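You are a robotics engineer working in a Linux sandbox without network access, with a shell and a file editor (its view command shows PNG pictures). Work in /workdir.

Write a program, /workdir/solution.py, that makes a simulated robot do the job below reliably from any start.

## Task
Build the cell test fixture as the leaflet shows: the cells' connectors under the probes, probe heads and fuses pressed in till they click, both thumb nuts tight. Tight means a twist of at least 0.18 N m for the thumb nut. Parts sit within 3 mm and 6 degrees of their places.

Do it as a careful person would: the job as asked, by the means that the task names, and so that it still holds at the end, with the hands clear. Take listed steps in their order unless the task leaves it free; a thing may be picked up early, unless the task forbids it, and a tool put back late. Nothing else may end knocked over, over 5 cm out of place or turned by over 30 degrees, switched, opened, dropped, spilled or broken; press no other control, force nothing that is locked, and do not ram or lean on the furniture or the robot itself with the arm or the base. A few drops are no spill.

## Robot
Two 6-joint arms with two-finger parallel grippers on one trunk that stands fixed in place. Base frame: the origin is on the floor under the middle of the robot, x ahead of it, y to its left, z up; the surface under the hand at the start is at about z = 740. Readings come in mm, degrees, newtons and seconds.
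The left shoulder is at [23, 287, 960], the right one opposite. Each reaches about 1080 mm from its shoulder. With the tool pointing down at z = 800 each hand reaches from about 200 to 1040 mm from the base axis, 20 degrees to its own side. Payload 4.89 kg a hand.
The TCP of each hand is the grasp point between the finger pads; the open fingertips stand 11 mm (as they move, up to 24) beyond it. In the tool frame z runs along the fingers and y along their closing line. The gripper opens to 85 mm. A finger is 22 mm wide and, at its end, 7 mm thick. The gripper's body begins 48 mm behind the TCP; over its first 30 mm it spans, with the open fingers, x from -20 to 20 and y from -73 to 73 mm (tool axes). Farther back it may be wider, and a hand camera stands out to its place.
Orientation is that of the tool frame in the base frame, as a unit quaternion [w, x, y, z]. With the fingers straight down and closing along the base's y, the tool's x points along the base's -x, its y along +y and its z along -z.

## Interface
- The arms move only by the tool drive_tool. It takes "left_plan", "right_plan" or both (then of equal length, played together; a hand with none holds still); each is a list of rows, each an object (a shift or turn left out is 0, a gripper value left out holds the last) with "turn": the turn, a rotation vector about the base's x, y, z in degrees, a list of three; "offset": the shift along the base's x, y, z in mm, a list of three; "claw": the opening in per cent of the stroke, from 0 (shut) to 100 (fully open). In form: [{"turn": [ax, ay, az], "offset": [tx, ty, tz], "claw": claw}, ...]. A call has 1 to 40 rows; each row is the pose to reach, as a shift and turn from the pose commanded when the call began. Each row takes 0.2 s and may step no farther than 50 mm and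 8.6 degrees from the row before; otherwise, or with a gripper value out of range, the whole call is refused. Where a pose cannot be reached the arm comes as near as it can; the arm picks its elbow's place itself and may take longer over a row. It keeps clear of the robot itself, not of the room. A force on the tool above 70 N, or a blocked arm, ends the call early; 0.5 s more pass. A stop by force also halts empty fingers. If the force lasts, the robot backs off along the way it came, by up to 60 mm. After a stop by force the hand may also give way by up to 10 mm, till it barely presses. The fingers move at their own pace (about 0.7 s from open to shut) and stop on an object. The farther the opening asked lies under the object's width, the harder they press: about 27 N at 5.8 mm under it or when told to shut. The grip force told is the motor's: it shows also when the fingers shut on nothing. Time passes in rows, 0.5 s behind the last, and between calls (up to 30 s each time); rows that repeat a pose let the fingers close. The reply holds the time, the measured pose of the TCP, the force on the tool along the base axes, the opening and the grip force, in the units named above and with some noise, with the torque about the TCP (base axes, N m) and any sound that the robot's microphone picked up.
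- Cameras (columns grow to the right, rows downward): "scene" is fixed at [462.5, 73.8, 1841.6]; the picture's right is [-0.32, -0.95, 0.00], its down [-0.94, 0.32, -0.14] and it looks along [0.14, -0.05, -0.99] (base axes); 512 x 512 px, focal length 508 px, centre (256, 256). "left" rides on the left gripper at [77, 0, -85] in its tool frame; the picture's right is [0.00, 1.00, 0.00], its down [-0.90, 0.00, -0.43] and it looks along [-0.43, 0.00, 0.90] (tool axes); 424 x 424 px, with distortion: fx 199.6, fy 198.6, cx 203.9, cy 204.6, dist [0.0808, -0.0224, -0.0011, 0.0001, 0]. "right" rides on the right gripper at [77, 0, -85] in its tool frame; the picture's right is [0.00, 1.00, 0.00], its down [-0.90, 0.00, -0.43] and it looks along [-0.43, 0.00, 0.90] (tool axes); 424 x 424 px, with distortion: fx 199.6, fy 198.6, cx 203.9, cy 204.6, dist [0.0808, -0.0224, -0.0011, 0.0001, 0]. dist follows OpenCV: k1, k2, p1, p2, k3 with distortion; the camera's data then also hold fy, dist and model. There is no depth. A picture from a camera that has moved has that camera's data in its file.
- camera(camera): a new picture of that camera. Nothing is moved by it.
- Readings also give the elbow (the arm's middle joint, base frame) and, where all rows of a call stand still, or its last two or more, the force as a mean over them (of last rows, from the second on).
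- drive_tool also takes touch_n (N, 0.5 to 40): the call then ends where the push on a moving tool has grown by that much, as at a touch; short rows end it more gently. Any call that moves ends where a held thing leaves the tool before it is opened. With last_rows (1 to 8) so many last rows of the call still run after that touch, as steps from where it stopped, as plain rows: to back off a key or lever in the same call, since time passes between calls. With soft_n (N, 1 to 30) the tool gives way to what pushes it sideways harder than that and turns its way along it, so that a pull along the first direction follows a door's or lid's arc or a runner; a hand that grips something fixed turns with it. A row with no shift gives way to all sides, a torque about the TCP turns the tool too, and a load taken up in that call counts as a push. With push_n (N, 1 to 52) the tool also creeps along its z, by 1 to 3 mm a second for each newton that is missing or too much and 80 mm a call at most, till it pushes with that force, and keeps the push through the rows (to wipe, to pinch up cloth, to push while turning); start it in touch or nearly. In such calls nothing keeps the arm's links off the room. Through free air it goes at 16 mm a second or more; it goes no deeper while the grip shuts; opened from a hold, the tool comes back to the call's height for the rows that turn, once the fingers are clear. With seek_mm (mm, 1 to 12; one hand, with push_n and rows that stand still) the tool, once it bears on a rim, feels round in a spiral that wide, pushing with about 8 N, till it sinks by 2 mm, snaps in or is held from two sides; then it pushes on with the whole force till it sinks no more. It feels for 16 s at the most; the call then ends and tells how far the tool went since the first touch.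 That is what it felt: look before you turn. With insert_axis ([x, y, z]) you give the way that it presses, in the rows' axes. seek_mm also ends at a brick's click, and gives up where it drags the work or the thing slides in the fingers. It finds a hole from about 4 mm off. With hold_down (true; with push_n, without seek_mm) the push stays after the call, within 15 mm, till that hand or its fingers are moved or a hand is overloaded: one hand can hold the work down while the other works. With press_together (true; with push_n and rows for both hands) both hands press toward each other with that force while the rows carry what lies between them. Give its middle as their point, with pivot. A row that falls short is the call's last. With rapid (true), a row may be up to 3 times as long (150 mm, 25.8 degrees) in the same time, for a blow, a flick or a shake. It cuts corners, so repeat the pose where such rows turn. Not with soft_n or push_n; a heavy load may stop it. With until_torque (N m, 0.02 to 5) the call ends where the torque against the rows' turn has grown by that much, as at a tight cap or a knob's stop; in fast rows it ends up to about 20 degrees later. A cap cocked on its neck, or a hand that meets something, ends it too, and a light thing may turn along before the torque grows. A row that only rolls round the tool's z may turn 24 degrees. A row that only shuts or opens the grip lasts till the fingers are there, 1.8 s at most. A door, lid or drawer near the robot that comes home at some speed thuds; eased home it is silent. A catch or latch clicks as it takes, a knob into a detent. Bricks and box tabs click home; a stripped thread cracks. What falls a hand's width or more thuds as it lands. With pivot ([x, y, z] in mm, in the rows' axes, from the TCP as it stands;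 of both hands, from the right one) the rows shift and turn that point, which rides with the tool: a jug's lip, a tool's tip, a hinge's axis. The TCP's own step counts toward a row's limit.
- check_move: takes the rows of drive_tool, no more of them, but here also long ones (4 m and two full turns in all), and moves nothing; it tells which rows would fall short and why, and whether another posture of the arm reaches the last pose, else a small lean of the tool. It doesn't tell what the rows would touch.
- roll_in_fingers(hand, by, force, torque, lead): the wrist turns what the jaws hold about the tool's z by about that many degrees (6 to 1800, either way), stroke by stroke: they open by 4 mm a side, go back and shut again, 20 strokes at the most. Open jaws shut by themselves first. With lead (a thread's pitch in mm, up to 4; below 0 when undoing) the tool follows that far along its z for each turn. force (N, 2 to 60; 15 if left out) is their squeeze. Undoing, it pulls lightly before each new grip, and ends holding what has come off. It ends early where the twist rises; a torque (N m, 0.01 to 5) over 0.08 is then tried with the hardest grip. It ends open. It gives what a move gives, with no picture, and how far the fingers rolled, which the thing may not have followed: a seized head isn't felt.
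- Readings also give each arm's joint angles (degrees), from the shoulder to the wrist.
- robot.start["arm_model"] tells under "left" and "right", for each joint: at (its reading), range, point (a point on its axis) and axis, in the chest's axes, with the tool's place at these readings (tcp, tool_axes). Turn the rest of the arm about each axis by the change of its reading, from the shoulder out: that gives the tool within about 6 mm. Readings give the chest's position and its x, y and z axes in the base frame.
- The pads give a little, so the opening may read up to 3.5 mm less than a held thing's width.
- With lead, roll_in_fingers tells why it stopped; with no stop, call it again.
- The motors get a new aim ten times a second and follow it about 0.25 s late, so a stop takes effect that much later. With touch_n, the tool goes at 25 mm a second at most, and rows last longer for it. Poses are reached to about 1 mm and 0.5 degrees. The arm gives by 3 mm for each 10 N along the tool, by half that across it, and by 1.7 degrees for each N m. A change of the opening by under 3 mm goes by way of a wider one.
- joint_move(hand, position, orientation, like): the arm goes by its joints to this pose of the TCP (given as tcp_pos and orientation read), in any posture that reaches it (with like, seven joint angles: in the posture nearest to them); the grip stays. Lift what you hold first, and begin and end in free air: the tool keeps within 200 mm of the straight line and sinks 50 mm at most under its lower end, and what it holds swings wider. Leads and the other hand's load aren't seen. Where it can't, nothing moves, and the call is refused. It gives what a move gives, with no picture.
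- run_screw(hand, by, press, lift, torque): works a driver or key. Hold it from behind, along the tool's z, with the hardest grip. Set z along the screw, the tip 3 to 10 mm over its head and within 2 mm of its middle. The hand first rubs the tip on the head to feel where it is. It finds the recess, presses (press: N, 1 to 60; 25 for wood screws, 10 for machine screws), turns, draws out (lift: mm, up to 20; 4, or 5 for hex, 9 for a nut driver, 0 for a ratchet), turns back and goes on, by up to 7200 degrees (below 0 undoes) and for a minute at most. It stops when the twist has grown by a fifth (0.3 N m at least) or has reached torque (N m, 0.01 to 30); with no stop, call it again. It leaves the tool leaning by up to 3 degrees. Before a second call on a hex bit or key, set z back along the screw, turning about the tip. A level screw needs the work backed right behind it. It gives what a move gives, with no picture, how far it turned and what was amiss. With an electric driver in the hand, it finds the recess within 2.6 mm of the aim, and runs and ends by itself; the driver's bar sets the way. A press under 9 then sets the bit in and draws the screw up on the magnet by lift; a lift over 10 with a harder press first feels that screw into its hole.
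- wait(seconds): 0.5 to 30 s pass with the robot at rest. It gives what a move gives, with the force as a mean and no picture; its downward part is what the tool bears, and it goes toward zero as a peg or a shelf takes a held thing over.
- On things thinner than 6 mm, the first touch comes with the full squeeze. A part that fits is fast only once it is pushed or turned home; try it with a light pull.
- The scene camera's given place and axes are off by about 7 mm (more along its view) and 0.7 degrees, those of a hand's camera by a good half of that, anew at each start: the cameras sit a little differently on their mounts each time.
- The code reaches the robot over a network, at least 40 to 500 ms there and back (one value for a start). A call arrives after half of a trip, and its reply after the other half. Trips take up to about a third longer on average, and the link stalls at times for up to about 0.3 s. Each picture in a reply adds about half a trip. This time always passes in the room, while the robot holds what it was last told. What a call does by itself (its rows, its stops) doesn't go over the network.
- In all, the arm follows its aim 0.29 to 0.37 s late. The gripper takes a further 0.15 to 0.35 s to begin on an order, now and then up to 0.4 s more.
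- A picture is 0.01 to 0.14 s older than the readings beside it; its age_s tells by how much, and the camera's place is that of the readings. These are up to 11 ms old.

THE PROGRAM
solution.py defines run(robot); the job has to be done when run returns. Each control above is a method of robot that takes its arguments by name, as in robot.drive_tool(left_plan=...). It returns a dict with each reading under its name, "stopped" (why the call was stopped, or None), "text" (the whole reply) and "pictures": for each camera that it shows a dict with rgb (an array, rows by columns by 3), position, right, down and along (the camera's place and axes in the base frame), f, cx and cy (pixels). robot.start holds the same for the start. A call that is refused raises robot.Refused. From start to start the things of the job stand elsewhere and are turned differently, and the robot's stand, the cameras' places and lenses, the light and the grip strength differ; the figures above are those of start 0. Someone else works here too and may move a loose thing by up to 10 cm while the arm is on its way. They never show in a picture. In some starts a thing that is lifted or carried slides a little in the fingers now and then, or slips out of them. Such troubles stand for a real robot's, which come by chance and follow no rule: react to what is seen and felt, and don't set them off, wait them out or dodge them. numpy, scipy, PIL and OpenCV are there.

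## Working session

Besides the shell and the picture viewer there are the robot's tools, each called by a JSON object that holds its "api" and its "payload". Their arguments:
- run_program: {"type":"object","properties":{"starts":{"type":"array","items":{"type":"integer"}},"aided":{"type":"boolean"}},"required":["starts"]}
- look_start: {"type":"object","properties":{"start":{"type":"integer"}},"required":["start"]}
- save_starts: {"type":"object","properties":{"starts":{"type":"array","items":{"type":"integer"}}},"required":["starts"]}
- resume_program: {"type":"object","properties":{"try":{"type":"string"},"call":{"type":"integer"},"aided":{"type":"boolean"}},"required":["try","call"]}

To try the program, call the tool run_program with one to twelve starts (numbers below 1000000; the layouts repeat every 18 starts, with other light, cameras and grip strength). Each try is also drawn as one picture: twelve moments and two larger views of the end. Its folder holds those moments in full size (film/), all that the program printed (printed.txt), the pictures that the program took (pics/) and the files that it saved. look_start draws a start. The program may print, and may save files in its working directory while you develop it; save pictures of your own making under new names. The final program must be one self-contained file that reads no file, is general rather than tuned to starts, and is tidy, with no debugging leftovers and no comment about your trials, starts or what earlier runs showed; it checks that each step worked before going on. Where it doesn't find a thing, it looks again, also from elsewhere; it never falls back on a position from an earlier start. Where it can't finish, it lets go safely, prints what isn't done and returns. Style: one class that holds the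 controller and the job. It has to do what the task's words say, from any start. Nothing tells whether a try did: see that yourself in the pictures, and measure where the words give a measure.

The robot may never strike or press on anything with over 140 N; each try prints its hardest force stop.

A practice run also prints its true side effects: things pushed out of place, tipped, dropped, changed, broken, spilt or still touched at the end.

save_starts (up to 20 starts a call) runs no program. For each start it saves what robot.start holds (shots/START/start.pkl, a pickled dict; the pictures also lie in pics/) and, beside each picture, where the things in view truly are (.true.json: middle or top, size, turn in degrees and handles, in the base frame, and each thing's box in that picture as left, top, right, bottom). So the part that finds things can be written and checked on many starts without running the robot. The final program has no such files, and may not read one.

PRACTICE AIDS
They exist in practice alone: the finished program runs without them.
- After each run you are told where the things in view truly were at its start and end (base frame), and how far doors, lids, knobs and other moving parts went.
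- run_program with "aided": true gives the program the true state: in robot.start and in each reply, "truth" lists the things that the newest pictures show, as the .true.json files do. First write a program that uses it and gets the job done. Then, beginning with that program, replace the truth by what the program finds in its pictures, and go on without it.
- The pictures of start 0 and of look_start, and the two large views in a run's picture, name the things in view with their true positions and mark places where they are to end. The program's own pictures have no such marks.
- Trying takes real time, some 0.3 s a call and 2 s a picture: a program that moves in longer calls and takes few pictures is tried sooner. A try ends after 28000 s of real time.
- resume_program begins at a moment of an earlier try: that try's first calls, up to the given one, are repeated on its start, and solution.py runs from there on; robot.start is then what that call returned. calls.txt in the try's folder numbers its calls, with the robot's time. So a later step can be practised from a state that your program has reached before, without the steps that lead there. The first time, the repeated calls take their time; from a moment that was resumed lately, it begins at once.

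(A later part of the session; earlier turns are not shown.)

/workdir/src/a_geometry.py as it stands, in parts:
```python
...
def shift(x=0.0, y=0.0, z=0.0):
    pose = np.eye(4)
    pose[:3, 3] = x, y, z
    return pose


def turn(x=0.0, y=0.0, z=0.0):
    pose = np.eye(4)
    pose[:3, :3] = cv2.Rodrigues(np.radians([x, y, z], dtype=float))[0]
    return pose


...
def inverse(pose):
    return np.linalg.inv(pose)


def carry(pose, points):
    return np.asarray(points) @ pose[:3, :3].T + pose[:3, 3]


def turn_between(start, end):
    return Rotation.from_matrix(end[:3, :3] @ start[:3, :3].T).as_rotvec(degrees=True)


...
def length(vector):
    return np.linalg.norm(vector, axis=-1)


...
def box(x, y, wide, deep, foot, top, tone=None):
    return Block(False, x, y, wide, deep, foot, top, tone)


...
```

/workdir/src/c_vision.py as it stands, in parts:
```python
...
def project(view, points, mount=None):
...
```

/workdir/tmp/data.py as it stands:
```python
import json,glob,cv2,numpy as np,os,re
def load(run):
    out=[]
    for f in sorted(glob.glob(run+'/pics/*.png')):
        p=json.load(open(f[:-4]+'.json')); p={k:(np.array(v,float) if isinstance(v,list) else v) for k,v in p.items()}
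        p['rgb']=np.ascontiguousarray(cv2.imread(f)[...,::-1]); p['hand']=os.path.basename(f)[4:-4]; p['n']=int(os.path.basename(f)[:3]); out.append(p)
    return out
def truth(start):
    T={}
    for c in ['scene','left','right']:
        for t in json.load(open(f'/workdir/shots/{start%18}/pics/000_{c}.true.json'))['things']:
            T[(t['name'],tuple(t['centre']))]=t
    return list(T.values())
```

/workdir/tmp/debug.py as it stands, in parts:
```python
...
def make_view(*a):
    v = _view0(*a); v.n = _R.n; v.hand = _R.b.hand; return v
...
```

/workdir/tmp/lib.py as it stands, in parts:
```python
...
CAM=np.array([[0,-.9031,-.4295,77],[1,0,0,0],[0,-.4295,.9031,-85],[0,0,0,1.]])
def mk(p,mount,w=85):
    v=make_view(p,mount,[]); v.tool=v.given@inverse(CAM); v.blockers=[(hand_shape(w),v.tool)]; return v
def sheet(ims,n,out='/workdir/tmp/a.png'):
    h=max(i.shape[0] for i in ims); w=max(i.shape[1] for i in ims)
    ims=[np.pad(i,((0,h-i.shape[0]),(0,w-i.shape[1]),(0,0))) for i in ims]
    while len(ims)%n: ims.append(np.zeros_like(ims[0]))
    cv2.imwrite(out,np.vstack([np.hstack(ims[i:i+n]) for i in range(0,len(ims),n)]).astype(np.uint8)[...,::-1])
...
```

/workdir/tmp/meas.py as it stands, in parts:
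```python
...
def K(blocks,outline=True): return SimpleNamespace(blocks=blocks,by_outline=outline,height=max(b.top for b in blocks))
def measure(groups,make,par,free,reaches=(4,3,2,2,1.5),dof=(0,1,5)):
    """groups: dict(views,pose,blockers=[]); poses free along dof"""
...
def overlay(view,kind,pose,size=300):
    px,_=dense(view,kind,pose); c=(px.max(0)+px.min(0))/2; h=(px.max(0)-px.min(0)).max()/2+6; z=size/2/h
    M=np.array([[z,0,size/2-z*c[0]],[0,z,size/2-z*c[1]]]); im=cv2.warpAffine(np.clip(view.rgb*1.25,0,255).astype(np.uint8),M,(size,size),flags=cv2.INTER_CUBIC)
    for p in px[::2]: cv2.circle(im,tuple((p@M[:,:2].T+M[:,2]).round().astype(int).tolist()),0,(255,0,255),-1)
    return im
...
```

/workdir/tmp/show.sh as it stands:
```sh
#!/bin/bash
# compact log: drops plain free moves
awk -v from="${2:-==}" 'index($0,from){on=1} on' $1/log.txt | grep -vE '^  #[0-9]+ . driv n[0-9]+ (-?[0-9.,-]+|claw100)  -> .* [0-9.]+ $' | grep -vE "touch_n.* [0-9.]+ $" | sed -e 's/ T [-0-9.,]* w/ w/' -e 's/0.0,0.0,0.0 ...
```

```bash
cd /workdir && ls runs | tail -3 && bash tmp/show.sh runs/011_start3 "==" 200 | head -30; echo ......; bash tmp/show.sh runs/011_start8 "== sleeve" 190 | head -120
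```

```text
010_start3
011_start3
011_start8
== long nest at #69 t=163.4 cpu 27
  PLAN left cost 14 w 48.6 lean 0 to base (-45.0,9.5,18.0 y180.0) from (595.0,436.6,740.0 y-168.9)
    search long nest span 20 0.94 (595.8,434.2,740.0 y12.5)
    fit long nest v[78] (595.2,434.9,740.3 y12.8) sup 0.86 d(tool) -0.81,0.46,-0.29 rot 0.0,-0.0,-0.3 err 0.2,-1.1,0.3 yaw -0.2
    fit long nest v[75, 78] (595.3,435.1,740.2 y12.8) sup 0.89 d(tool) -0.08,-0.16,0.11 rot -err 0.3,-0.9,0.2 yaw -0.2
  #79 l driv n2 claw74  -> 596.0,436.3,805.3 F 0.1,0.4,-0.6 w 62.4 0.2 
  #83 l driv n2 claw0  -> 596.1,434.7,762.0 F 0.0,0.5,-0.2 w 48.6 38.1 
  PUT
    HOLD long nest v[85] (595.5,436.0,794.9 y-167.4 t0.2) sup 0.81 d(tool) -0.01,-0.52,0.25 rot -0.0,-0.2,-0.0 err 0.5,-1.0,-0.1 yaw -0.4
  #86 l driv n3 -0.5,0.4,50.2  -> 595.9,434.4,868.2 F 1.0,1.2,0.5 w 0.0 28.3 stopped in row 3 (left hand): the held thing left the tool; the commanded pose is now the measured one
!! put: a move fell short (stopped in row 3 (left hand): the held thing left the tool; the commanded pose is now the measured one)
!! install: a move fell short (stopped in row 3 (left hand): the held thing left the tool; the commanded pose is now the measured one)
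Traceback (most recent call last):
  File "solution.py", line 1217, in run
    try: _run0(_R)
         ~~~~~^^^^
  File "solution.py", line 1136, in run
    FixtureBuilder(robot).build()
    ~~~~~~~~~~~~~~~~~~~~~~~~~~~^^
  File "solution.py", line 1131, in build
    self.install(part)
    ~~~~~~~~~~~~^^^^^^
  File "solution.py", line 1183, in g
    try: o = f(s, *a, **k)
             ~^^^^^^^^^^^^
  File "solution.py", line 1121, in install
    self.put(move)
    ~~~~~~~~^^^^^^
  File "solution.py", line 1183, in g
    try: o = f(s, *a, **k)
......
== sleeve at #182 t=385.0 cpu 48
  PLAN left cost 11 w 18 lean 0 to base (90.0,42.5,18.0 y150.0) from (560.0,-283.3,740.1 y-90.0)
    search sleeve span 20 0.61 (560.5,-281.8,740.1 y0.0)
    fit sleeve v[190] (560.5,-282.6,740.3 y-0.0) sup 0.88 d(tool) -0.83,-0.04,-0.20 rot -0.0,-0.0,0.0 err -0.5,-0.6,0.3 yaw 0.0
    fit sleeve v[187, 190] (560.4,-282.3,741.0 y0.0) sup 0.90 d(tool) 0.25,-0.06,-0.65 rot -0.0,-0.0,0.0 err -0.6,-0.3,1.0 yaw 0.0
  #191 l driv n2 claw38  -> 559.5,-284.0,806.3 F 0.6,-0.3,-0.5 w 31.6 0.0 
  #195 l driv n2 claw0  -> 560.5,-281.8,777.6 F 0.1,0.3,0.4 w 18.2 43.4 
  PUT
    HOLD sleeve v[197] (560.5,-280.3,796.5 y-89.7 t0.6) sup 1.00 d(tool) -0.04,-0.17,-0.02 rot 0.0,-0.7,0.0 err -0.6,-0.2,0.5 yaw 0.0
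    HOLD sleeve v[200] (603.1,-94.0,832.9 y-24.7 t0.2) sup 0.93 d(tool) 0.59,-0.43,0.08 rot 0.0,-0.1,0.0 err 0.0,-1.0,0.9 yaw 0.0 tilt 1
    search base span 20 0.60 (690.9,-41.5,740.3 y-174.1)
    fit base v[200] (688.7,-42.8,740.3 y-174.7) sup 0.97 d(tool) 1.50,-2.02,-0.08 rot -0.0,-0.0,0.6 err -0.3,0.2,0.3 yaw 0.3
    HOLD sleeve v[202] (602.8,-94.1,819.5 y-24.8 t0.2) sup 0.98 d(tool) 0.38,-0.16,0.04 rot -0.0,0.0,-0.0 err -0.2,-0.1,0.5 yaw 0.0 tilt 1
    fit base v[202] (688.7,-42.7,740.4 y-174.7) sup 0.96 d(tool) 0.06,0.01,-0.09 rot 0.0,0.0,-0.0 err -0.3,0.3,0.4 yaw 0.3
  #205 l driv n40 {'push_n': 5} -> 604.7,-93.5,837.8 F -0.6,1.7,7.0 w 18.2 43.6 
  #206 l driv n10 {'push_n': 8} -> 604.7,-93.5,837.7 F -1.7,1.0,8.6 w 18.2 43.4 
  #207 l driv n2 claw31  -> 604.7,-93.5,837.8 F 0.1,-0.1,-0.2 w 25.6 0.0 
  LEFT 42.5
== sleeve at #208 t=436.4 cpu 54
  PLAN right cost 11 w 18 lean 0 to base (-90.0,42.5,18.0 y0.0) from (676.1,-513.2,740.1 y150.0)
    search sleeve span 20 0.62 (674.6,-513.7,740.1 y0.0)
    fit sleeve v[217] (675.3,-514.4,740.2 y-0.0) sup 0.90 d(tool) -0.96,-0.29,-0.09 rot 0.0,-0.0,0.0 err 0.3,-0.4,0.2 yaw 0.0
    fit sleeve v[214, 217] (674.9,-514.2,740.9 y-0.0) sup 0.93 d(tool) 0.47,-0.01,-0.74 rot -0.0,-0.0,0.0 err -0.1,-0.2,0.9 yaw 0.0
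  #218 r driv n2 claw38  -> 676.5,-511.2,805.0 F 0.0,0.1,-0.4 w 32.1 0.0 
  #224 r driv n2 claw0  -> 674.7,-514.1,777.4 F -0.9,0.2,0.9 w 17.7 43.7 
  PUT
    HOLD sleeve v[226] (674.7,-514.7,794.4 y149.9 t0.5) sup 0.88 d(tool) -0.06,-0.71,0.08 rot -0.0,-0.9,-0.0 err -0.4,-0.7,0.3 yaw 0.0 tilt 1
    HOLD sleeve v[229] (784.2,-75.5,834.7 y-175.0 t0.3) sup 0.96 d(tool) 0.30,0.22,0.07 rot 0.0,0.1,0.0 err 0.2,-0.6,0.7 yaw 0.0 tilt 1
    search base span 20 0.47 (690.4,-44.5,740.4 y-174.1)
    fit base v[229] (688.9,-43.0,740.2 y-175.0) sup 0.98 d(tool) 1.33,1.57,0.30 rot -0.0,-0.0,0.9 err -0.1,-0.0,0.2 yaw -0.0
    HOLD sleeve v[231] (783.0,-78.0,820.0 y-175.0 t0.4) sup 0.96 d(tool) -0.06,0.01,-0.03 rot -0.0,0.3,-0.0 err 0.1,-0.1,1.0 yaw 0.0 tilt 1
    fit base v[231] (688.9,-43.2,740.4 y-175.0) sup 0.99 d(tool) 0.10,-0.18,-0.21 rot 0.0,-0.0,-0.0 err -0.1,-0.2,0.4 yaw -0.0
  #234 r driv n40 {'push_n': 5} -> 782.7,-77.0,795.2 F -1.3,-0.5,4.2 w 17.7 43.3 
  #235 r driv n10 {'push_n': 8} -> 782.6,-77.1,795.1 F 0.8,1.1,7.0 w 17.7 44.5 
  #236 r driv n2 claw31  -> 782.6,-77.1,795.2 F 0.1,-0.3,-0.5 w 26.7 0.1 
  LEFT 0.2
== bar at #238 t=498.4 cpu 59
  PLAN left cost 13 w 28 lean 0 to base (-0.0,42.5,44.0 y180.0) from (851.8,14.1,740.2 y-100.1)
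    search bar span 20 0.84 (853.3,12.7,740.2 y80.0)
    fit bar v[247] (852.0,12.7,739.9 y79.9) sup 0.95 d(tool) -0.23,-1.20,0.28 rot -0.0,-0.0,0.1 err -1.0,-1.3,-0.1 yaw -0.1
    fit bar v[244, 247] (852.2,13.0,740.1 y79.9) sup 0.93 d(tool) 0.35,0.07,-0.22 rot -0.0,-0.0,0.0 err -0.8,-1.0,0.1 yaw -0.1
  #248 l driv n2 claw49  -> 850.6,15.2,807.1 F -0.7,0.0,-0.1 w 42.1 0.1 
  #253 l driv n2 claw0  -> 852.3,12.9,764.6 F 1.1,-0.1,0.4 w 28.0 43.6 
  PUT
    HOLD bar v[255] (853.8,11.9,795.4 y-100.1 t0.7) sup 0.75 d(tool) -0.36,-0.04,0.03 rot -0.0,-0.5,-0.2 err -0.2,-1.0,0.4 yaw -0.1
    HOLD bar v[258] (692.2,-85.7,835.1 y5.0 t0.7) sup 0.84 d(tool) 0.91,-0.51,0.80 rot 0.0,-0.6,-0.0 err 0.1,-0.6,-0.9 yaw 0.0 tilt 1
    search base span 20 0.53 (690.6,-41.5,740.4 y-174.1)
    fit base v[258] (688.8,-43.1,740.4 y-174.7) sup 0.93 d(tool) 1.94,-1.48,0.04 rot -0.0,0.0,0.6 err -0.2,-0.1,0.4 yaw 0.3
    HOLD bar v[260] (691.0,-85.9,820.5 y5.0 t0.7) sup 0.78 d(tool) 1.18,-0.18,-0.54 rot 0.0,-0.2,0.0 err -1.1,-1.0,-0.5 yaw -0.0 tilt 1
    fit base v[260] (688.6,-43.3,740.3 y-174.8) sup 0.95 d(tool) 0.18,-0.15,0.07 rot -0.0,-0.0,0.0 err -0.4,-0.3,0.3 yaw 0.2
  #266 l driv n35 {'push_n': 5} -> 694.8,-85.2,809.8 F -1.6,1.5,3.8 w 28.0 43.5 
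  #267 l driv n10 {'push_n': 8} -> 694.9,-85.2,808.7 F -2.9,2.0,8.9 w 28.0 44.0 
  #268 l driv n2 claw42  -> 694.8,-85.2,808.7 F 0.1,0.5,0.1 w 36.5 0.0 
  LEFT -0.3
== probe head at #270 t=562.2 cpu 64
  PLAN right cost 16 w 20 lean 0 to base (34.0,42.5,32.0 y180.0) from (763.9,-375.7,740.1 y-72.4)
    search probe head span 20 0.99 (763.4,-376.2,740.1 y113.5)
    fit probe head v[279] (763.8,-376.9,739.9 y111.3) sup 0.94 d(tool) -0.80,0.26,0.17 rot 0.0,-0.0,2.2 err -0.2,-0.9,-0.3 yaw 0.3
    fit probe head v[276, 279] (763.8,-377.0,739.9 y111.1) sup 0.94 d(tool) -0.09,-0.11,0.02 rot 0.0,-0.0,0.2 err -0.2,-1.0,-0.3 yaw 0.1
  #280 r driv n2 claw40  -> 764.4,-377.2,805.9 F 0.0,0.5,0.3 w 34.2 0.0 
  #284 r driv n2 claw0  -> 764.5,-377.2,787.7 F -1.1,0.0,0.2 w 20.0 43.3 
  PUT
    HOLD probe head v[286] (763.0,-377.5,794.4 y-68.7 t1.2) sup 0.85 d(tool) -1.13,-0.50,0.09 rot -0.0,-1.0,-0.2 err -0.1,-1.1,-0.8 yaw 0.3
    HOLD probe head v[288] (657.0,-88.3,811.8 y5.2 t0.5) sup 0.73 d(tool) 1.11,0.11,0.07 rot 0.0,0.3,0.1 err 0.2,-0.2,-0.4 yaw 0.2 tilt 1
    search base span 20 0.55 (690.4,-41.5,740.3 y-174.1)
    fit base v[288] (689.1,-43.0,740.3 y-175.0) sup 0.95 d(tool) 1.43,-1.36,-0.02 rot -0.0,0.0,0.8 err 0.1,0.0,0.3 yaw 0.0
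    HOLD probe head v[290] (659.1,-88.2,801.3 y5.1 t0.6) sup 0.78 d(tool) -0.27,0.10,0.03 rot -0.0,-0.6,0.0 err 0.9,-0.3,-0.9 yaw 0.1 tilt 1
    fit base v[290] (689.2,-42.7,740.5 y-174.9) sup 0.95 d(tool) -0.13,0.33,-0.16 rot 0.0,0.0,-0.0 err 0.2,0.3,0.5 yaw 0.1
  #293 r driv n30 {'push_n': 5} -> 661.2,-87.8,819.7 F -1.5,-0.8,4.4 w 20.0 43.6 heard: snap
  #294 r driv n10 {'push_n': 8} -> 661.2,-87.9,819.7 F 0.2,0.8,7.8 w 20.0 44.1 
  #295 r driv n8 {'push_n': 12} -> 661.3,-87.9,819.7 F -0.4,0.0,12.4 w 20.0 43.6 
  #296 r driv n8 {'push_n': 18} -> 661.3,-87.8,819.7 F -2.4,-1.2,18.4 w 20.0 43.9 
  #297 r driv n8 {'push_n': 25} -> 661.4,-87.8,819.7 F -3.9,-1.1,23.5 w 20.0 44.0 
  #298 r driv n8 {'push_n': 35} -> 661.4,-87.7,819.7 F -6.4,-1.7,33.7 w 20.0 44.1 
  #299 r driv n8 {'push_n': 45} -> 661.4,-87.7,819.6 F -10.6,-2.9,43.9 w 20.0 43.7 
  #300 r driv n2 claw33  -> 661.3,-87.6,819.6 F 0.0,-0.5,0.0 w 27.6 0.0 
!! put: a move fell short (None)
!! install: a move fell short (None)
Traceback (most recent call last):
  File "solution.py", line 1217, in run
    try: _run0(_R)
         ~~~~~^^^^
  File "solution.py", line 1136, in run
    FixtureBuilder(robot).build()
    ~~~~~~~~~~~~~~~~~~~~~~~~~~~^^
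  File "solution.py", line 1131, in build
    self.install(part)
    ~~~~~~~~~~~~^^^^^^
  File "solution.py", line 1183, in g
    try: o = f(s, *a, **k)
             ~^^^^^^^^^^^^
  File "solution.py", line 1121, in install
    self.put(move)
    ~~~~~~~~^^^^^^
  File "solution.py", line 1183, in g
    try: o = f(s, *a, **k)
             ~^^^^^^^^^^^^
  File "solution.py", line 1114, in put
    self.go(shift(z=part.kind.height + 5) @ self.tool())
    ~~~~~~~^^^^^^^^^^^^^^^^^^^^^^^^^^^^^^^^^^^^^^^^^^^^^
  File "solution.py", line 743, in go
    raise RuntimeError(f"a move fell short ({stopped})")
RuntimeError: a move fell short (None)

END calls 301 cpu 67
```

```bash
cd /workdir && grep -E "^==|END|CAL" runs/011_start8/log.txt; ls -la --time-style=full-iso runs/011_start8 runs/011_start3 | cut -c30-
```

```text
  CAL left level 740.20 mount 1.97,3.94,-15.45,-0.17,0.13,-0.04
  CAL right level 740.10 mount -0.45,-0.29,2.78,-0.15,0.09,0.10
== long nest at #68 t=172.5 cpu 27
== short nest at #96 t=229.4 cpu 31
== long cell at #119 t=271.0 cpu 35
== short cell at #147 t=324.9 cpu 41
== sleeve at #182 t=385.0 cpu 48
== sleeve at #208 t=436.4 cpu 54
== bar at #238 t=498.4 cpu 59
== probe head at #270 t=562.2 cpu 64
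END calls 301 cpu 67


4096 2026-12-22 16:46:38.787766442 +0000 .
4096 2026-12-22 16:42:10.383778495 +0000 ..
1750 1970-01-01 00:00:00.000000000 +0000 calls.txt
4096 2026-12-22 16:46:38.739766444 +0000 film
5060 1970-01-01 00:00:00.000000000 +0000 film.png
4840 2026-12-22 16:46:23.496015567 +0000 fits.pkl
9921 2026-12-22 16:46:23.491767129 +0000 log.txt
4096 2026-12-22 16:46:19.509699346 +0000 pics
 401 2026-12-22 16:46:23.491767129 +0000 printed.txt
8311 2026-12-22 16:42:10.390693779 +0000 solution.py
9984 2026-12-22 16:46:23.503767128 +0000 states.pkl



4096 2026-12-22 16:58:42.383733946 +0000 .
4096 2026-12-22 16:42:10.383778495 +0000 ..
6531 1970-01-01 00:00:00.000000000 +0000 calls.txt
4096 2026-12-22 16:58:42.339733948 +0000 film
9186 1970-01-01 00:00:00.000000000 +0000 film.png
7490 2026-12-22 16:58:05.067735622 +0000 fits.pkl
7513 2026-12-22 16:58:05.055735622 +0000 log.txt
4096 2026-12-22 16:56:39.636944155 +0000 pics
 401 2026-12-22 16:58:05.055735622 +0000 printed.txt
8311 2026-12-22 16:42:09.473491992 +0000 solution.py
8508 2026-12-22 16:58:05.079735621 +0000 states.pkl
```

```bash
cd /workdir && grep -E "#(20[0-8]|28[5-9]|29[0-3]|30[0-1]) " runs/011_start8/log.txt | cut -c1-260; ls runs/011_start8/pics | tail -4; ls runs/011_start8/film
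```

```text
  #201 l driv n2 0.2,0.7,-13.7  -> 603.8,-93.8,856.2 F -0.3,-0.3,-0.2 T 0.02,-0.03,0.00 w 18.2 43.7 
  #203 l driv n2 0.3,0.4,-2.5 {'touch_n': 6} -> 604.6,-93.5,854.2 F 0.6,0.4,-0.1 T 0.01,-0.02,0.00 w 18.2 43.4 
  #204 l driv n2 -0.3,0.3,-2.1 {'touch_n': 6} -> 604.3,-93.2,851.9 F 0.5,-0.3,-0.6 T 0.03,-0.03,0.00 w 18.2 43.9 
  #205 l driv n40 0.0,0.0,0.0 {'push_n': 5} -> 604.7,-93.5,837.8 F -0.6,1.7,7.0 T 0.08,0.04,0.03 w 18.2 43.6 
  #206 l driv n10 0.0,0.0,0.0 {'push_n': 8} -> 604.7,-93.5,837.7 F -1.7,1.0,8.6 T 0.10,0.12,0.02 w 18.2 43.4 
  #207 l driv n2 claw31  -> 604.7,-93.5,837.8 F 0.1,-0.1,-0.2 T -0.02,-0.03,-0.02 w 25.6 0.0 
  #208 l driv n2 0.0,0.0,31.0  -> 604.2,-93.4,864.6 F 0.3,0.6,-0.5 T -0.01,0.02,-0.02 w 25.6 0.1 
== sleeve at #208 t=436.4 cpu 54
  #285 r driv n3 0.4,-0.1,55.0  -> 763.2,-376.7,842.3 F 0.1,0.5,-0.1 T 0.01,0.01,-0.02 w 20.0 43.7 
  #287 r driv n12 -104.9,288.8,16.4  -> 658.6,-87.7,859.7 F 0.9,-0.9,-0.2 T 0.00,-0.01,0.01 w 20.0 43.8 
  #289 r driv n2 1.3,0.1,-9.1  -> 659.9,-88.0,849.3 F -0.3,0.5,-0.2 T 0.04,-0.03,0.02 w 20.0 43.7 
  #291 r driv n2 0.4,0.3,-2.3 {'touch_n': 6} -> 661.2,-87.5,847.3 F -0.6,-0.6,-0.5 T -0.01,0.01,0.00 w 20.0 43.5 
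  #292 r driv n2 -0.4,-0.0,-2.1 {'touch_n': 6} -> 660.1,-87.9,844.2 F 0.5,0.2,-0.1 T 0.00,-0.01,-0.01 w 20.0 43.8 
  #293 r driv n30 0.0,0.0,0.0 {'push_n': 5} -> 661.2,-87.8,819.7 F -1.5,-0.8,4.4 T 0.04,-0.21,-0.02 w 20.0 43.6 heard: snap
  #300 r driv n2 claw33  -> 661.3,-87.6,819.6 F 0.0,-0.5,0.0 T 0.00,-0.01,-0.03 w 27.6 0.0 
  #301 r driv n3 -0.0,0.1,42.6  -> 660.0,-88.1,840.6 F -0.4,0.4,-0.3 T 0.00,-0.01,-0.02 w 27.6 0.0 
332_right.json
332_right.png
334_right.json
334_right.png
00_0s.png
01_22s.png
02_50s.png
03_99s.png
04_127s.png
05_168s.png
06_212s.png
07_263s.png
08_325s.png
09_430s.png
10_535s.png
11_629s.png
```

View /workdir/runs/011_start8/film.png

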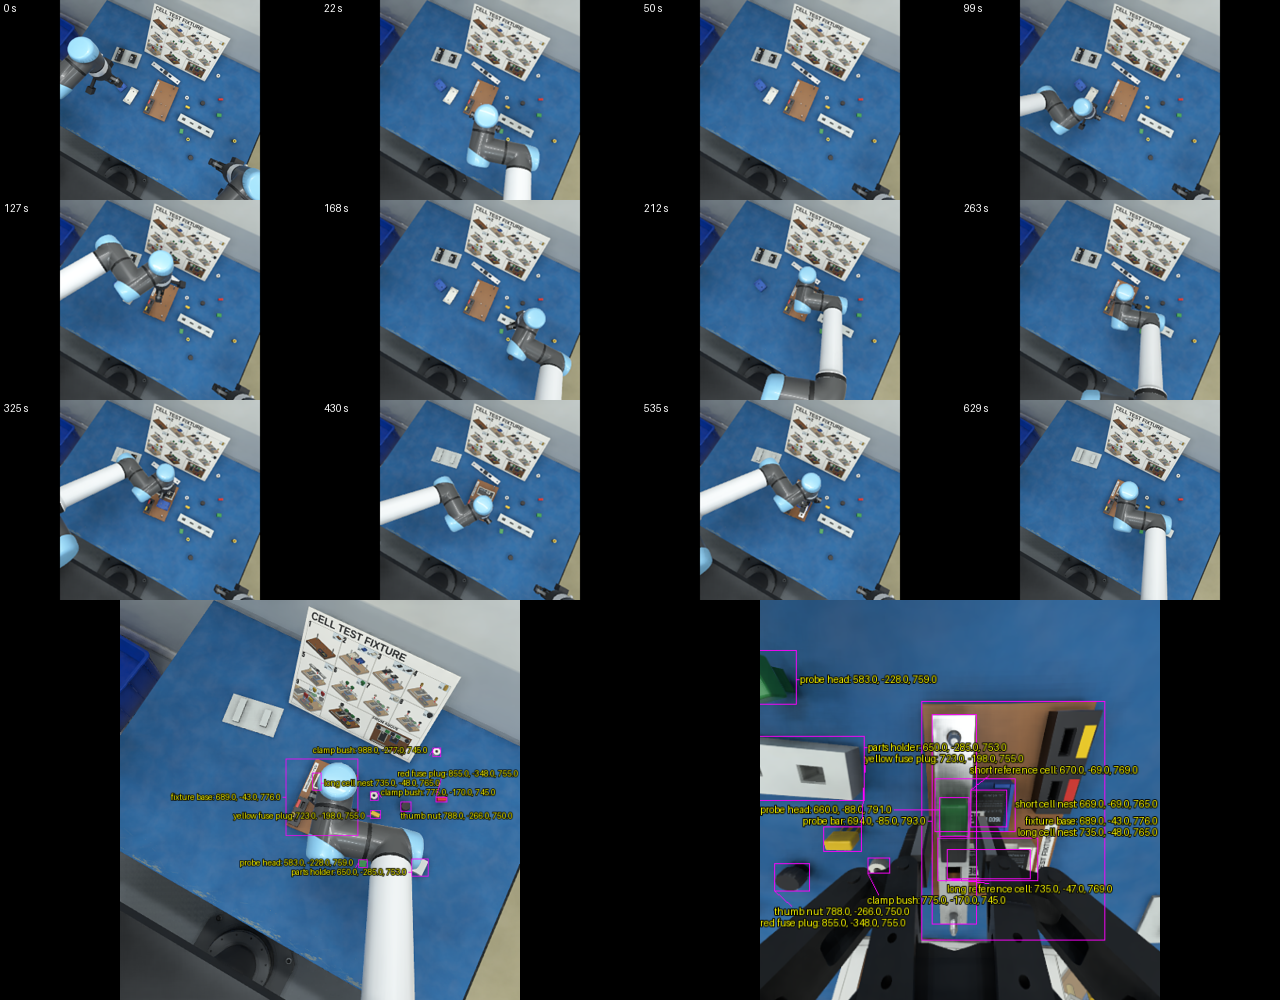

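```bash
cd /workdir/tmp && cat > t2.py <<'E'
from lib import *
run='/workdir/runs/011_start8'
P=[p for p in load(run) if p['n']>0]
cams=[int(l.split()[0]) for l in open(run+'/calls.txt') if 'camera' in l]
print(len(P),len(cams)); byc=dict(zip(cams,P))
F=pickle.load(open(run+'/fits.pkl','rb')); seen=set()
for f in F:
    n=f['views'][-1]['n']
    if n in seen: continue
    seen.add(n); v=make_view(byc[n],np.zeros(6),[])
    rel=inverse(f['tool'])@v.given
    print(n,byc[n]['hand'][0],rel[:3,3].round(2),turn_between(CAM,rel).round(2),byc[n]['age_s'])
print(byc[n]['position'],byc[n]['right'])
E
python3 t2.py; python3 -c "
import pickle
s=pickle.load(open('/workdir/shots/8/start.pkl','rb'))
print({k:v for k,v in s.items() if k not in('pictures','text','arm_model')}); print({k:v for k,v in s['pictures']['left'].items() if k!='rgb'})"
```

```text
60 60
75 r [ 77.05  -0.41 -84.95] [ 0.02 -0.05 -0.04] 0.091
82 r [ 77.33  -0.22 -85.3 ] [ 0.04 -0.07 -0.03] 0.108
84 r [ 77.58   0.69 -85.04] [ 0.05 -0.03 -0.05] 0.111
86 r [ 77.59   0.46 -85.21] [-0.01 -0.01 -0.02] 0.107
102 r [ 7.741e+01  4.000e-02 -8.483e+01] [ 0.06 -0.06 -0.09] 0.107
109 r [ 7.742e+01 -6.000e-02 -8.481e+01] [ 0.02 -0.13 -0.11] 0.096
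111 r [ 77.05   0.45 -84.78] [-0.12 -0.06 -0.03] 0.113
113 r [ 77.17   0.52 -84.9 ] [ 0.09 -0.03 -0.04] 0.122
128 l [ 75.61  -0.69 -79.95] [-0.04 -0.07 -0.04] 0.094
135 l [ 75.41  -0.72 -79.75] [-0.03 -0.07 -0.06] 0.085
137 l [ 74.31  -0.24 -79.65] [-0.04 -0.12 -0.12] 0.115
139 l [ 73.94  -0.55 -79.79] [-0.06 -0.05  0.  ] 0.117
153 l [ 75.36  -0.54 -79.92] [ 0.01 -0.04 -0.11] 0.091
160 l [ 75.08  -0.49 -79.95] [ 0.03 -0.   -0.04] 0.098
167 l [ 75.21  -0.65 -79.67] [-0.04 -0.03 -0.03] 0.089
169 l [ 73.99  -0.62 -80.  ] [-0.09 -0.06 -0.06] 0.102
171 l [ 73.45  -0.27 -79.79] [-0.04  0.05 -0.05] 0.101
190 l [ 74.19  -0.25 -79.61] [-0.04 -0.11 -0.11] 0.107
197 l [ 73.82  -0.34 -79.7 ] [-0.01 -0.04 -0.11] 0.088
200 l [ 74.57  -0.65 -79.81] [ 0.04 -0.09 -0.01] 0.086
202 l [ 74.97  -0.87 -79.71] [ 0.06 -0.11 -0.11] 0.112
217 r [ 76.8   -0.83 -85.34] [ 0.03 -0.07 -0.01] 0.09
226 r [ 77.09  -0.85 -85.08] [ 0.01 -0.03 -0.02] 0.119
229 r [ 77.16  -0.53 -85.05] [-0.    0.01 -0.09] 0.096
231 r [ 77.24  -0.63 -85.09] [-0.   -0.09 -0.09] 0.109
247 l [ 73.56  -0.25 -79.99] [ 0.07 -0.07 -0.04] 0.112
255 l [ 73.49  -0.17 -79.9 ] [ 0.03  0.01 -0.05] 0.09
258 l [ 75.04  -0.61 -79.88] [ 0.01 -0.07 -0.  ] 0.107
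260 l [ 75.03  -0.68 -79.86] [0.02 0.03 0.01] 0.087
279 r [ 76.5   -0.44 -85.14] [ 0.06 -0.   -0.1 ] 0.094
286 r [ 76.29  -0.6  -85.34] [ 0.07  0.02 -0.09] 0.122
288 r [ 77.34  -0.45 -84.86] [ 0.03 -0.09 -0.07] 0.12
290 r [ 76.99  -0.3  -85.24] [ 0.02  0.   -0.03] 0.108
[584.1 -95.2 935.3] [-0.0884  0.996   0.0021]
{'stopped': None, 'clock': 0.0, 'left_tcp_pos': [602.7, 168.3, 1050.6], 'left_orientation': [0.0, 0.0, 1.0, 0.0], 'left_force': [-0.1, -0.2, -0.7], 'left_wrist_torque': [-0.02, -0.03, 0.01], 'left_width': 85.1, 'left_grasp_force': 0.1, 'left_joint angles': [11.9, 13.5, 0.0, 88.4, 101.9, 90.0, 11.9], 'left_elbow': [156.0, 393.7, 1374.6], 'right_tcp_pos': [505.3, -428.8, 1015.9], 'right_orientation': [0.0, 0.0, 1.0, 0.0], 'right_force': [-0.5, 0.9, 0.1], 'right_wrist_torque': [0.02, 0.02, -0.02], 'right_width': 85.1, 'right_grasp_force': 0.1, 'right_joint angles': [-18.7, -6.3, 0.0, 114.9, 108.5, 90.0, -18.7], 'right_elbow': [17.4, -398.6, 1381.8], 'chest position': [0.0, 0.1, 959.9], 'chest axes': [[1.0, 0.0, 0.0], [0.0, 1.0, 0.0], [0.0, 0.0, 1.0]]}
{'position': array([ 527.4,  167.7, 1130.4]), 'right': array([-7.e-04,  1.e+00, -9.e-04]), 'down': array([0.9026, 0.001 , 0.4305]), 'along': array([ 4.305e-01, -5.000e-04, -9.026e-01]), 'f': 199.6, 'cx': 203.9, 'cy': 204.6, 'fy': 198.6, 'dist': array([ 0.0808, -0.0224, -0.0011,  0.0001,  0.    ]), 'model': 'radial', 'age_s': 0.115}
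```

```bash
cd /workdir/tmp && cat > t3.py <<'E'
from lib import *
run='/workdir/runs/011_start8'
P=[p for p in load(run) if p['n']>0]
cams=[int(l.split()[0]) for l in open(run+'/calls.txt') if 'camera' in l]
byc=dict(zip(cams,P)); Mo={'left':np.array([1.97,3.94,-15.45,-0.17,0.13,-0.04]),'right':np.array([-0.45,-0.29,2.78,-0.15,0.09,0.10])}
B=shift(688.8,-43,740.3)@turn(z=-174.9); C=[]
for n,p in byc.items():
    v=make_view(p,Mo[p['hand']],[])
    for s in (1,-1):
        a,b=project(v,carry(B,[[s*90,42.5,18],[s*90,42.5,72]]))
        if min(a.min(),b.min())>10 and max(a.max(),b.max())<414 and a[1]<330 and b[1]<330: C.append((length(a-b),n,s,v,(a+b)/2))
C.sort(key=lambda c:-c[0]); ims=[]
for l,n,s,v,c in C[:8]:
    h=l/2+15; z=200/h; M=np.array([[z,0,200-z*c[0]],[0,z,200-z*c[1]]]); im=cv2.warpAffine(v.rgb.astype(np.uint8),M,(400,400),flags=cv2.INTER_CUBIC)
    for zz in (18,44,54,64,72):
        q=project(v,carry(B,[s*90,42.5,zz]))@M[:,:2].T+M[:,2]; cv2.circle(im,tuple(q.round().astype(int).tolist()),2,(255,0,255),-1)
    cv2.putText(im,str(n),(5,20),0,.7,(255,0,0),2); ims.append(im)
sheet(ims,4)
E
python3 t3.py
```

```text
(no output)
```

View /workdir/tmp/a.png

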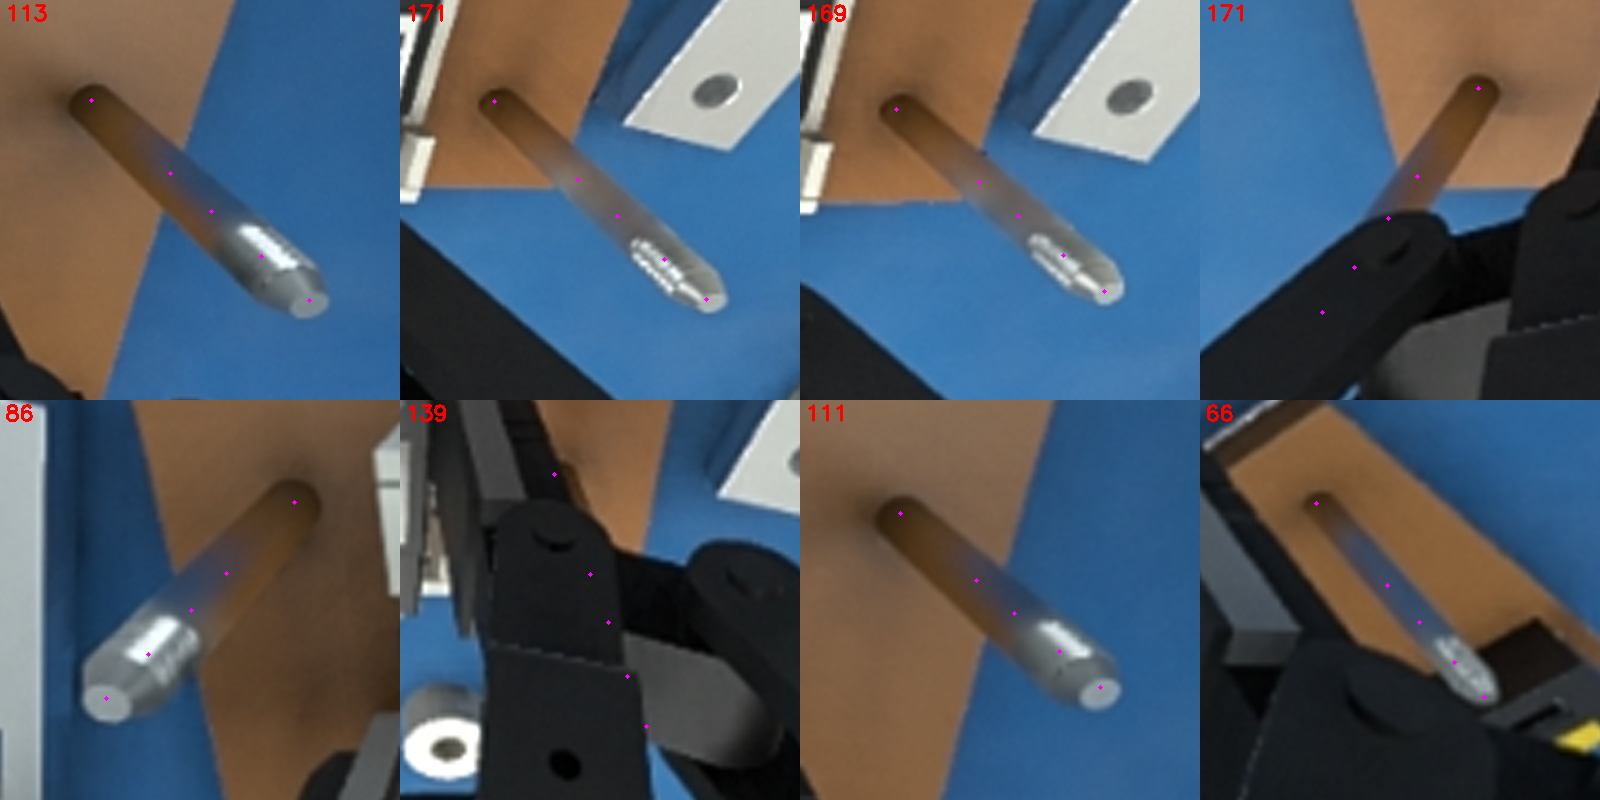

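```bash
cd /workdir/tmp && cat >> meas.py <<'E'
def runviews(run):
    P=[p for p in load(run) if p['n']>0]
    cams=[int(l.split()[0]) for l in open(run+'/calls.txt') if 'camera' in l]
    Mo={l.split()[1]:np.array(l.split()[-1].split(','),float) for l in open(run+'/log.txt') if ' CAL ' in l}
    out={}
    for n,p in zip(cams,P):
        out[n]=mk(p,Mo[p['hand']]); out[n].n=n; out[n].hand=p['hand']
    return out
E
cat > m3.py <<'E'
from meas import *
V=runviews('/workdir/runs/011_start8'); c=np.array([650,-285,766])
vs=[v for v in V.values() if v.hand=='right' and (np.abs(project(v,c)-[204,180])<130).all() and length(c-v.given[:3,3])<330]
print([v.n for v in vs])
def hol(W,D,H,x1,x2,x3,x4,hw,hd,fw,fd): return K([box(0,0,W,D,0,H)]+[box(x,0,hw,hd,H,H) for x in(x1,x3)]+[box(x,0,fw,fd,H,H) for x in(x2,x4)],False)
par=dict(W=210,D=44,H=26,x1=-75,x2=-25,x3=25,x4=75,hw=19,hd=14,fw=21,fd=9)
G=[dict(views=vs,pose=shift(650,-285,740.1)@turn(z=-90))]; p=measure(G,hol,par,list(par),reaches=(4,4,3,2,2,1.5))
sheet([overlay(v,hol(**p),G[0]['pose'],600) for v in vs[:6]],3)
E
python3 m3.py; grep -E "holder" ../runs/011_start8/log.txt | head
```

```text
[23, 62, 64, 66, 68]
{'W': 209.75, 'D': 44.06, 'H': 26.06, 'x1': -75.03, 'x2': -24.92, 'x3': 25.25, 'x4': 75.15, 'hw': 19.46, 'hd': 15.39, 'fw': 21.43, 'fd': 9.64} med 0.115 1412
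  pose [ 649.57 -285.57  740.1 ] -89.9
    search parts holder span 640 0.63 (646.2,-283.5,740.0 y-88.2 t0.0)
```

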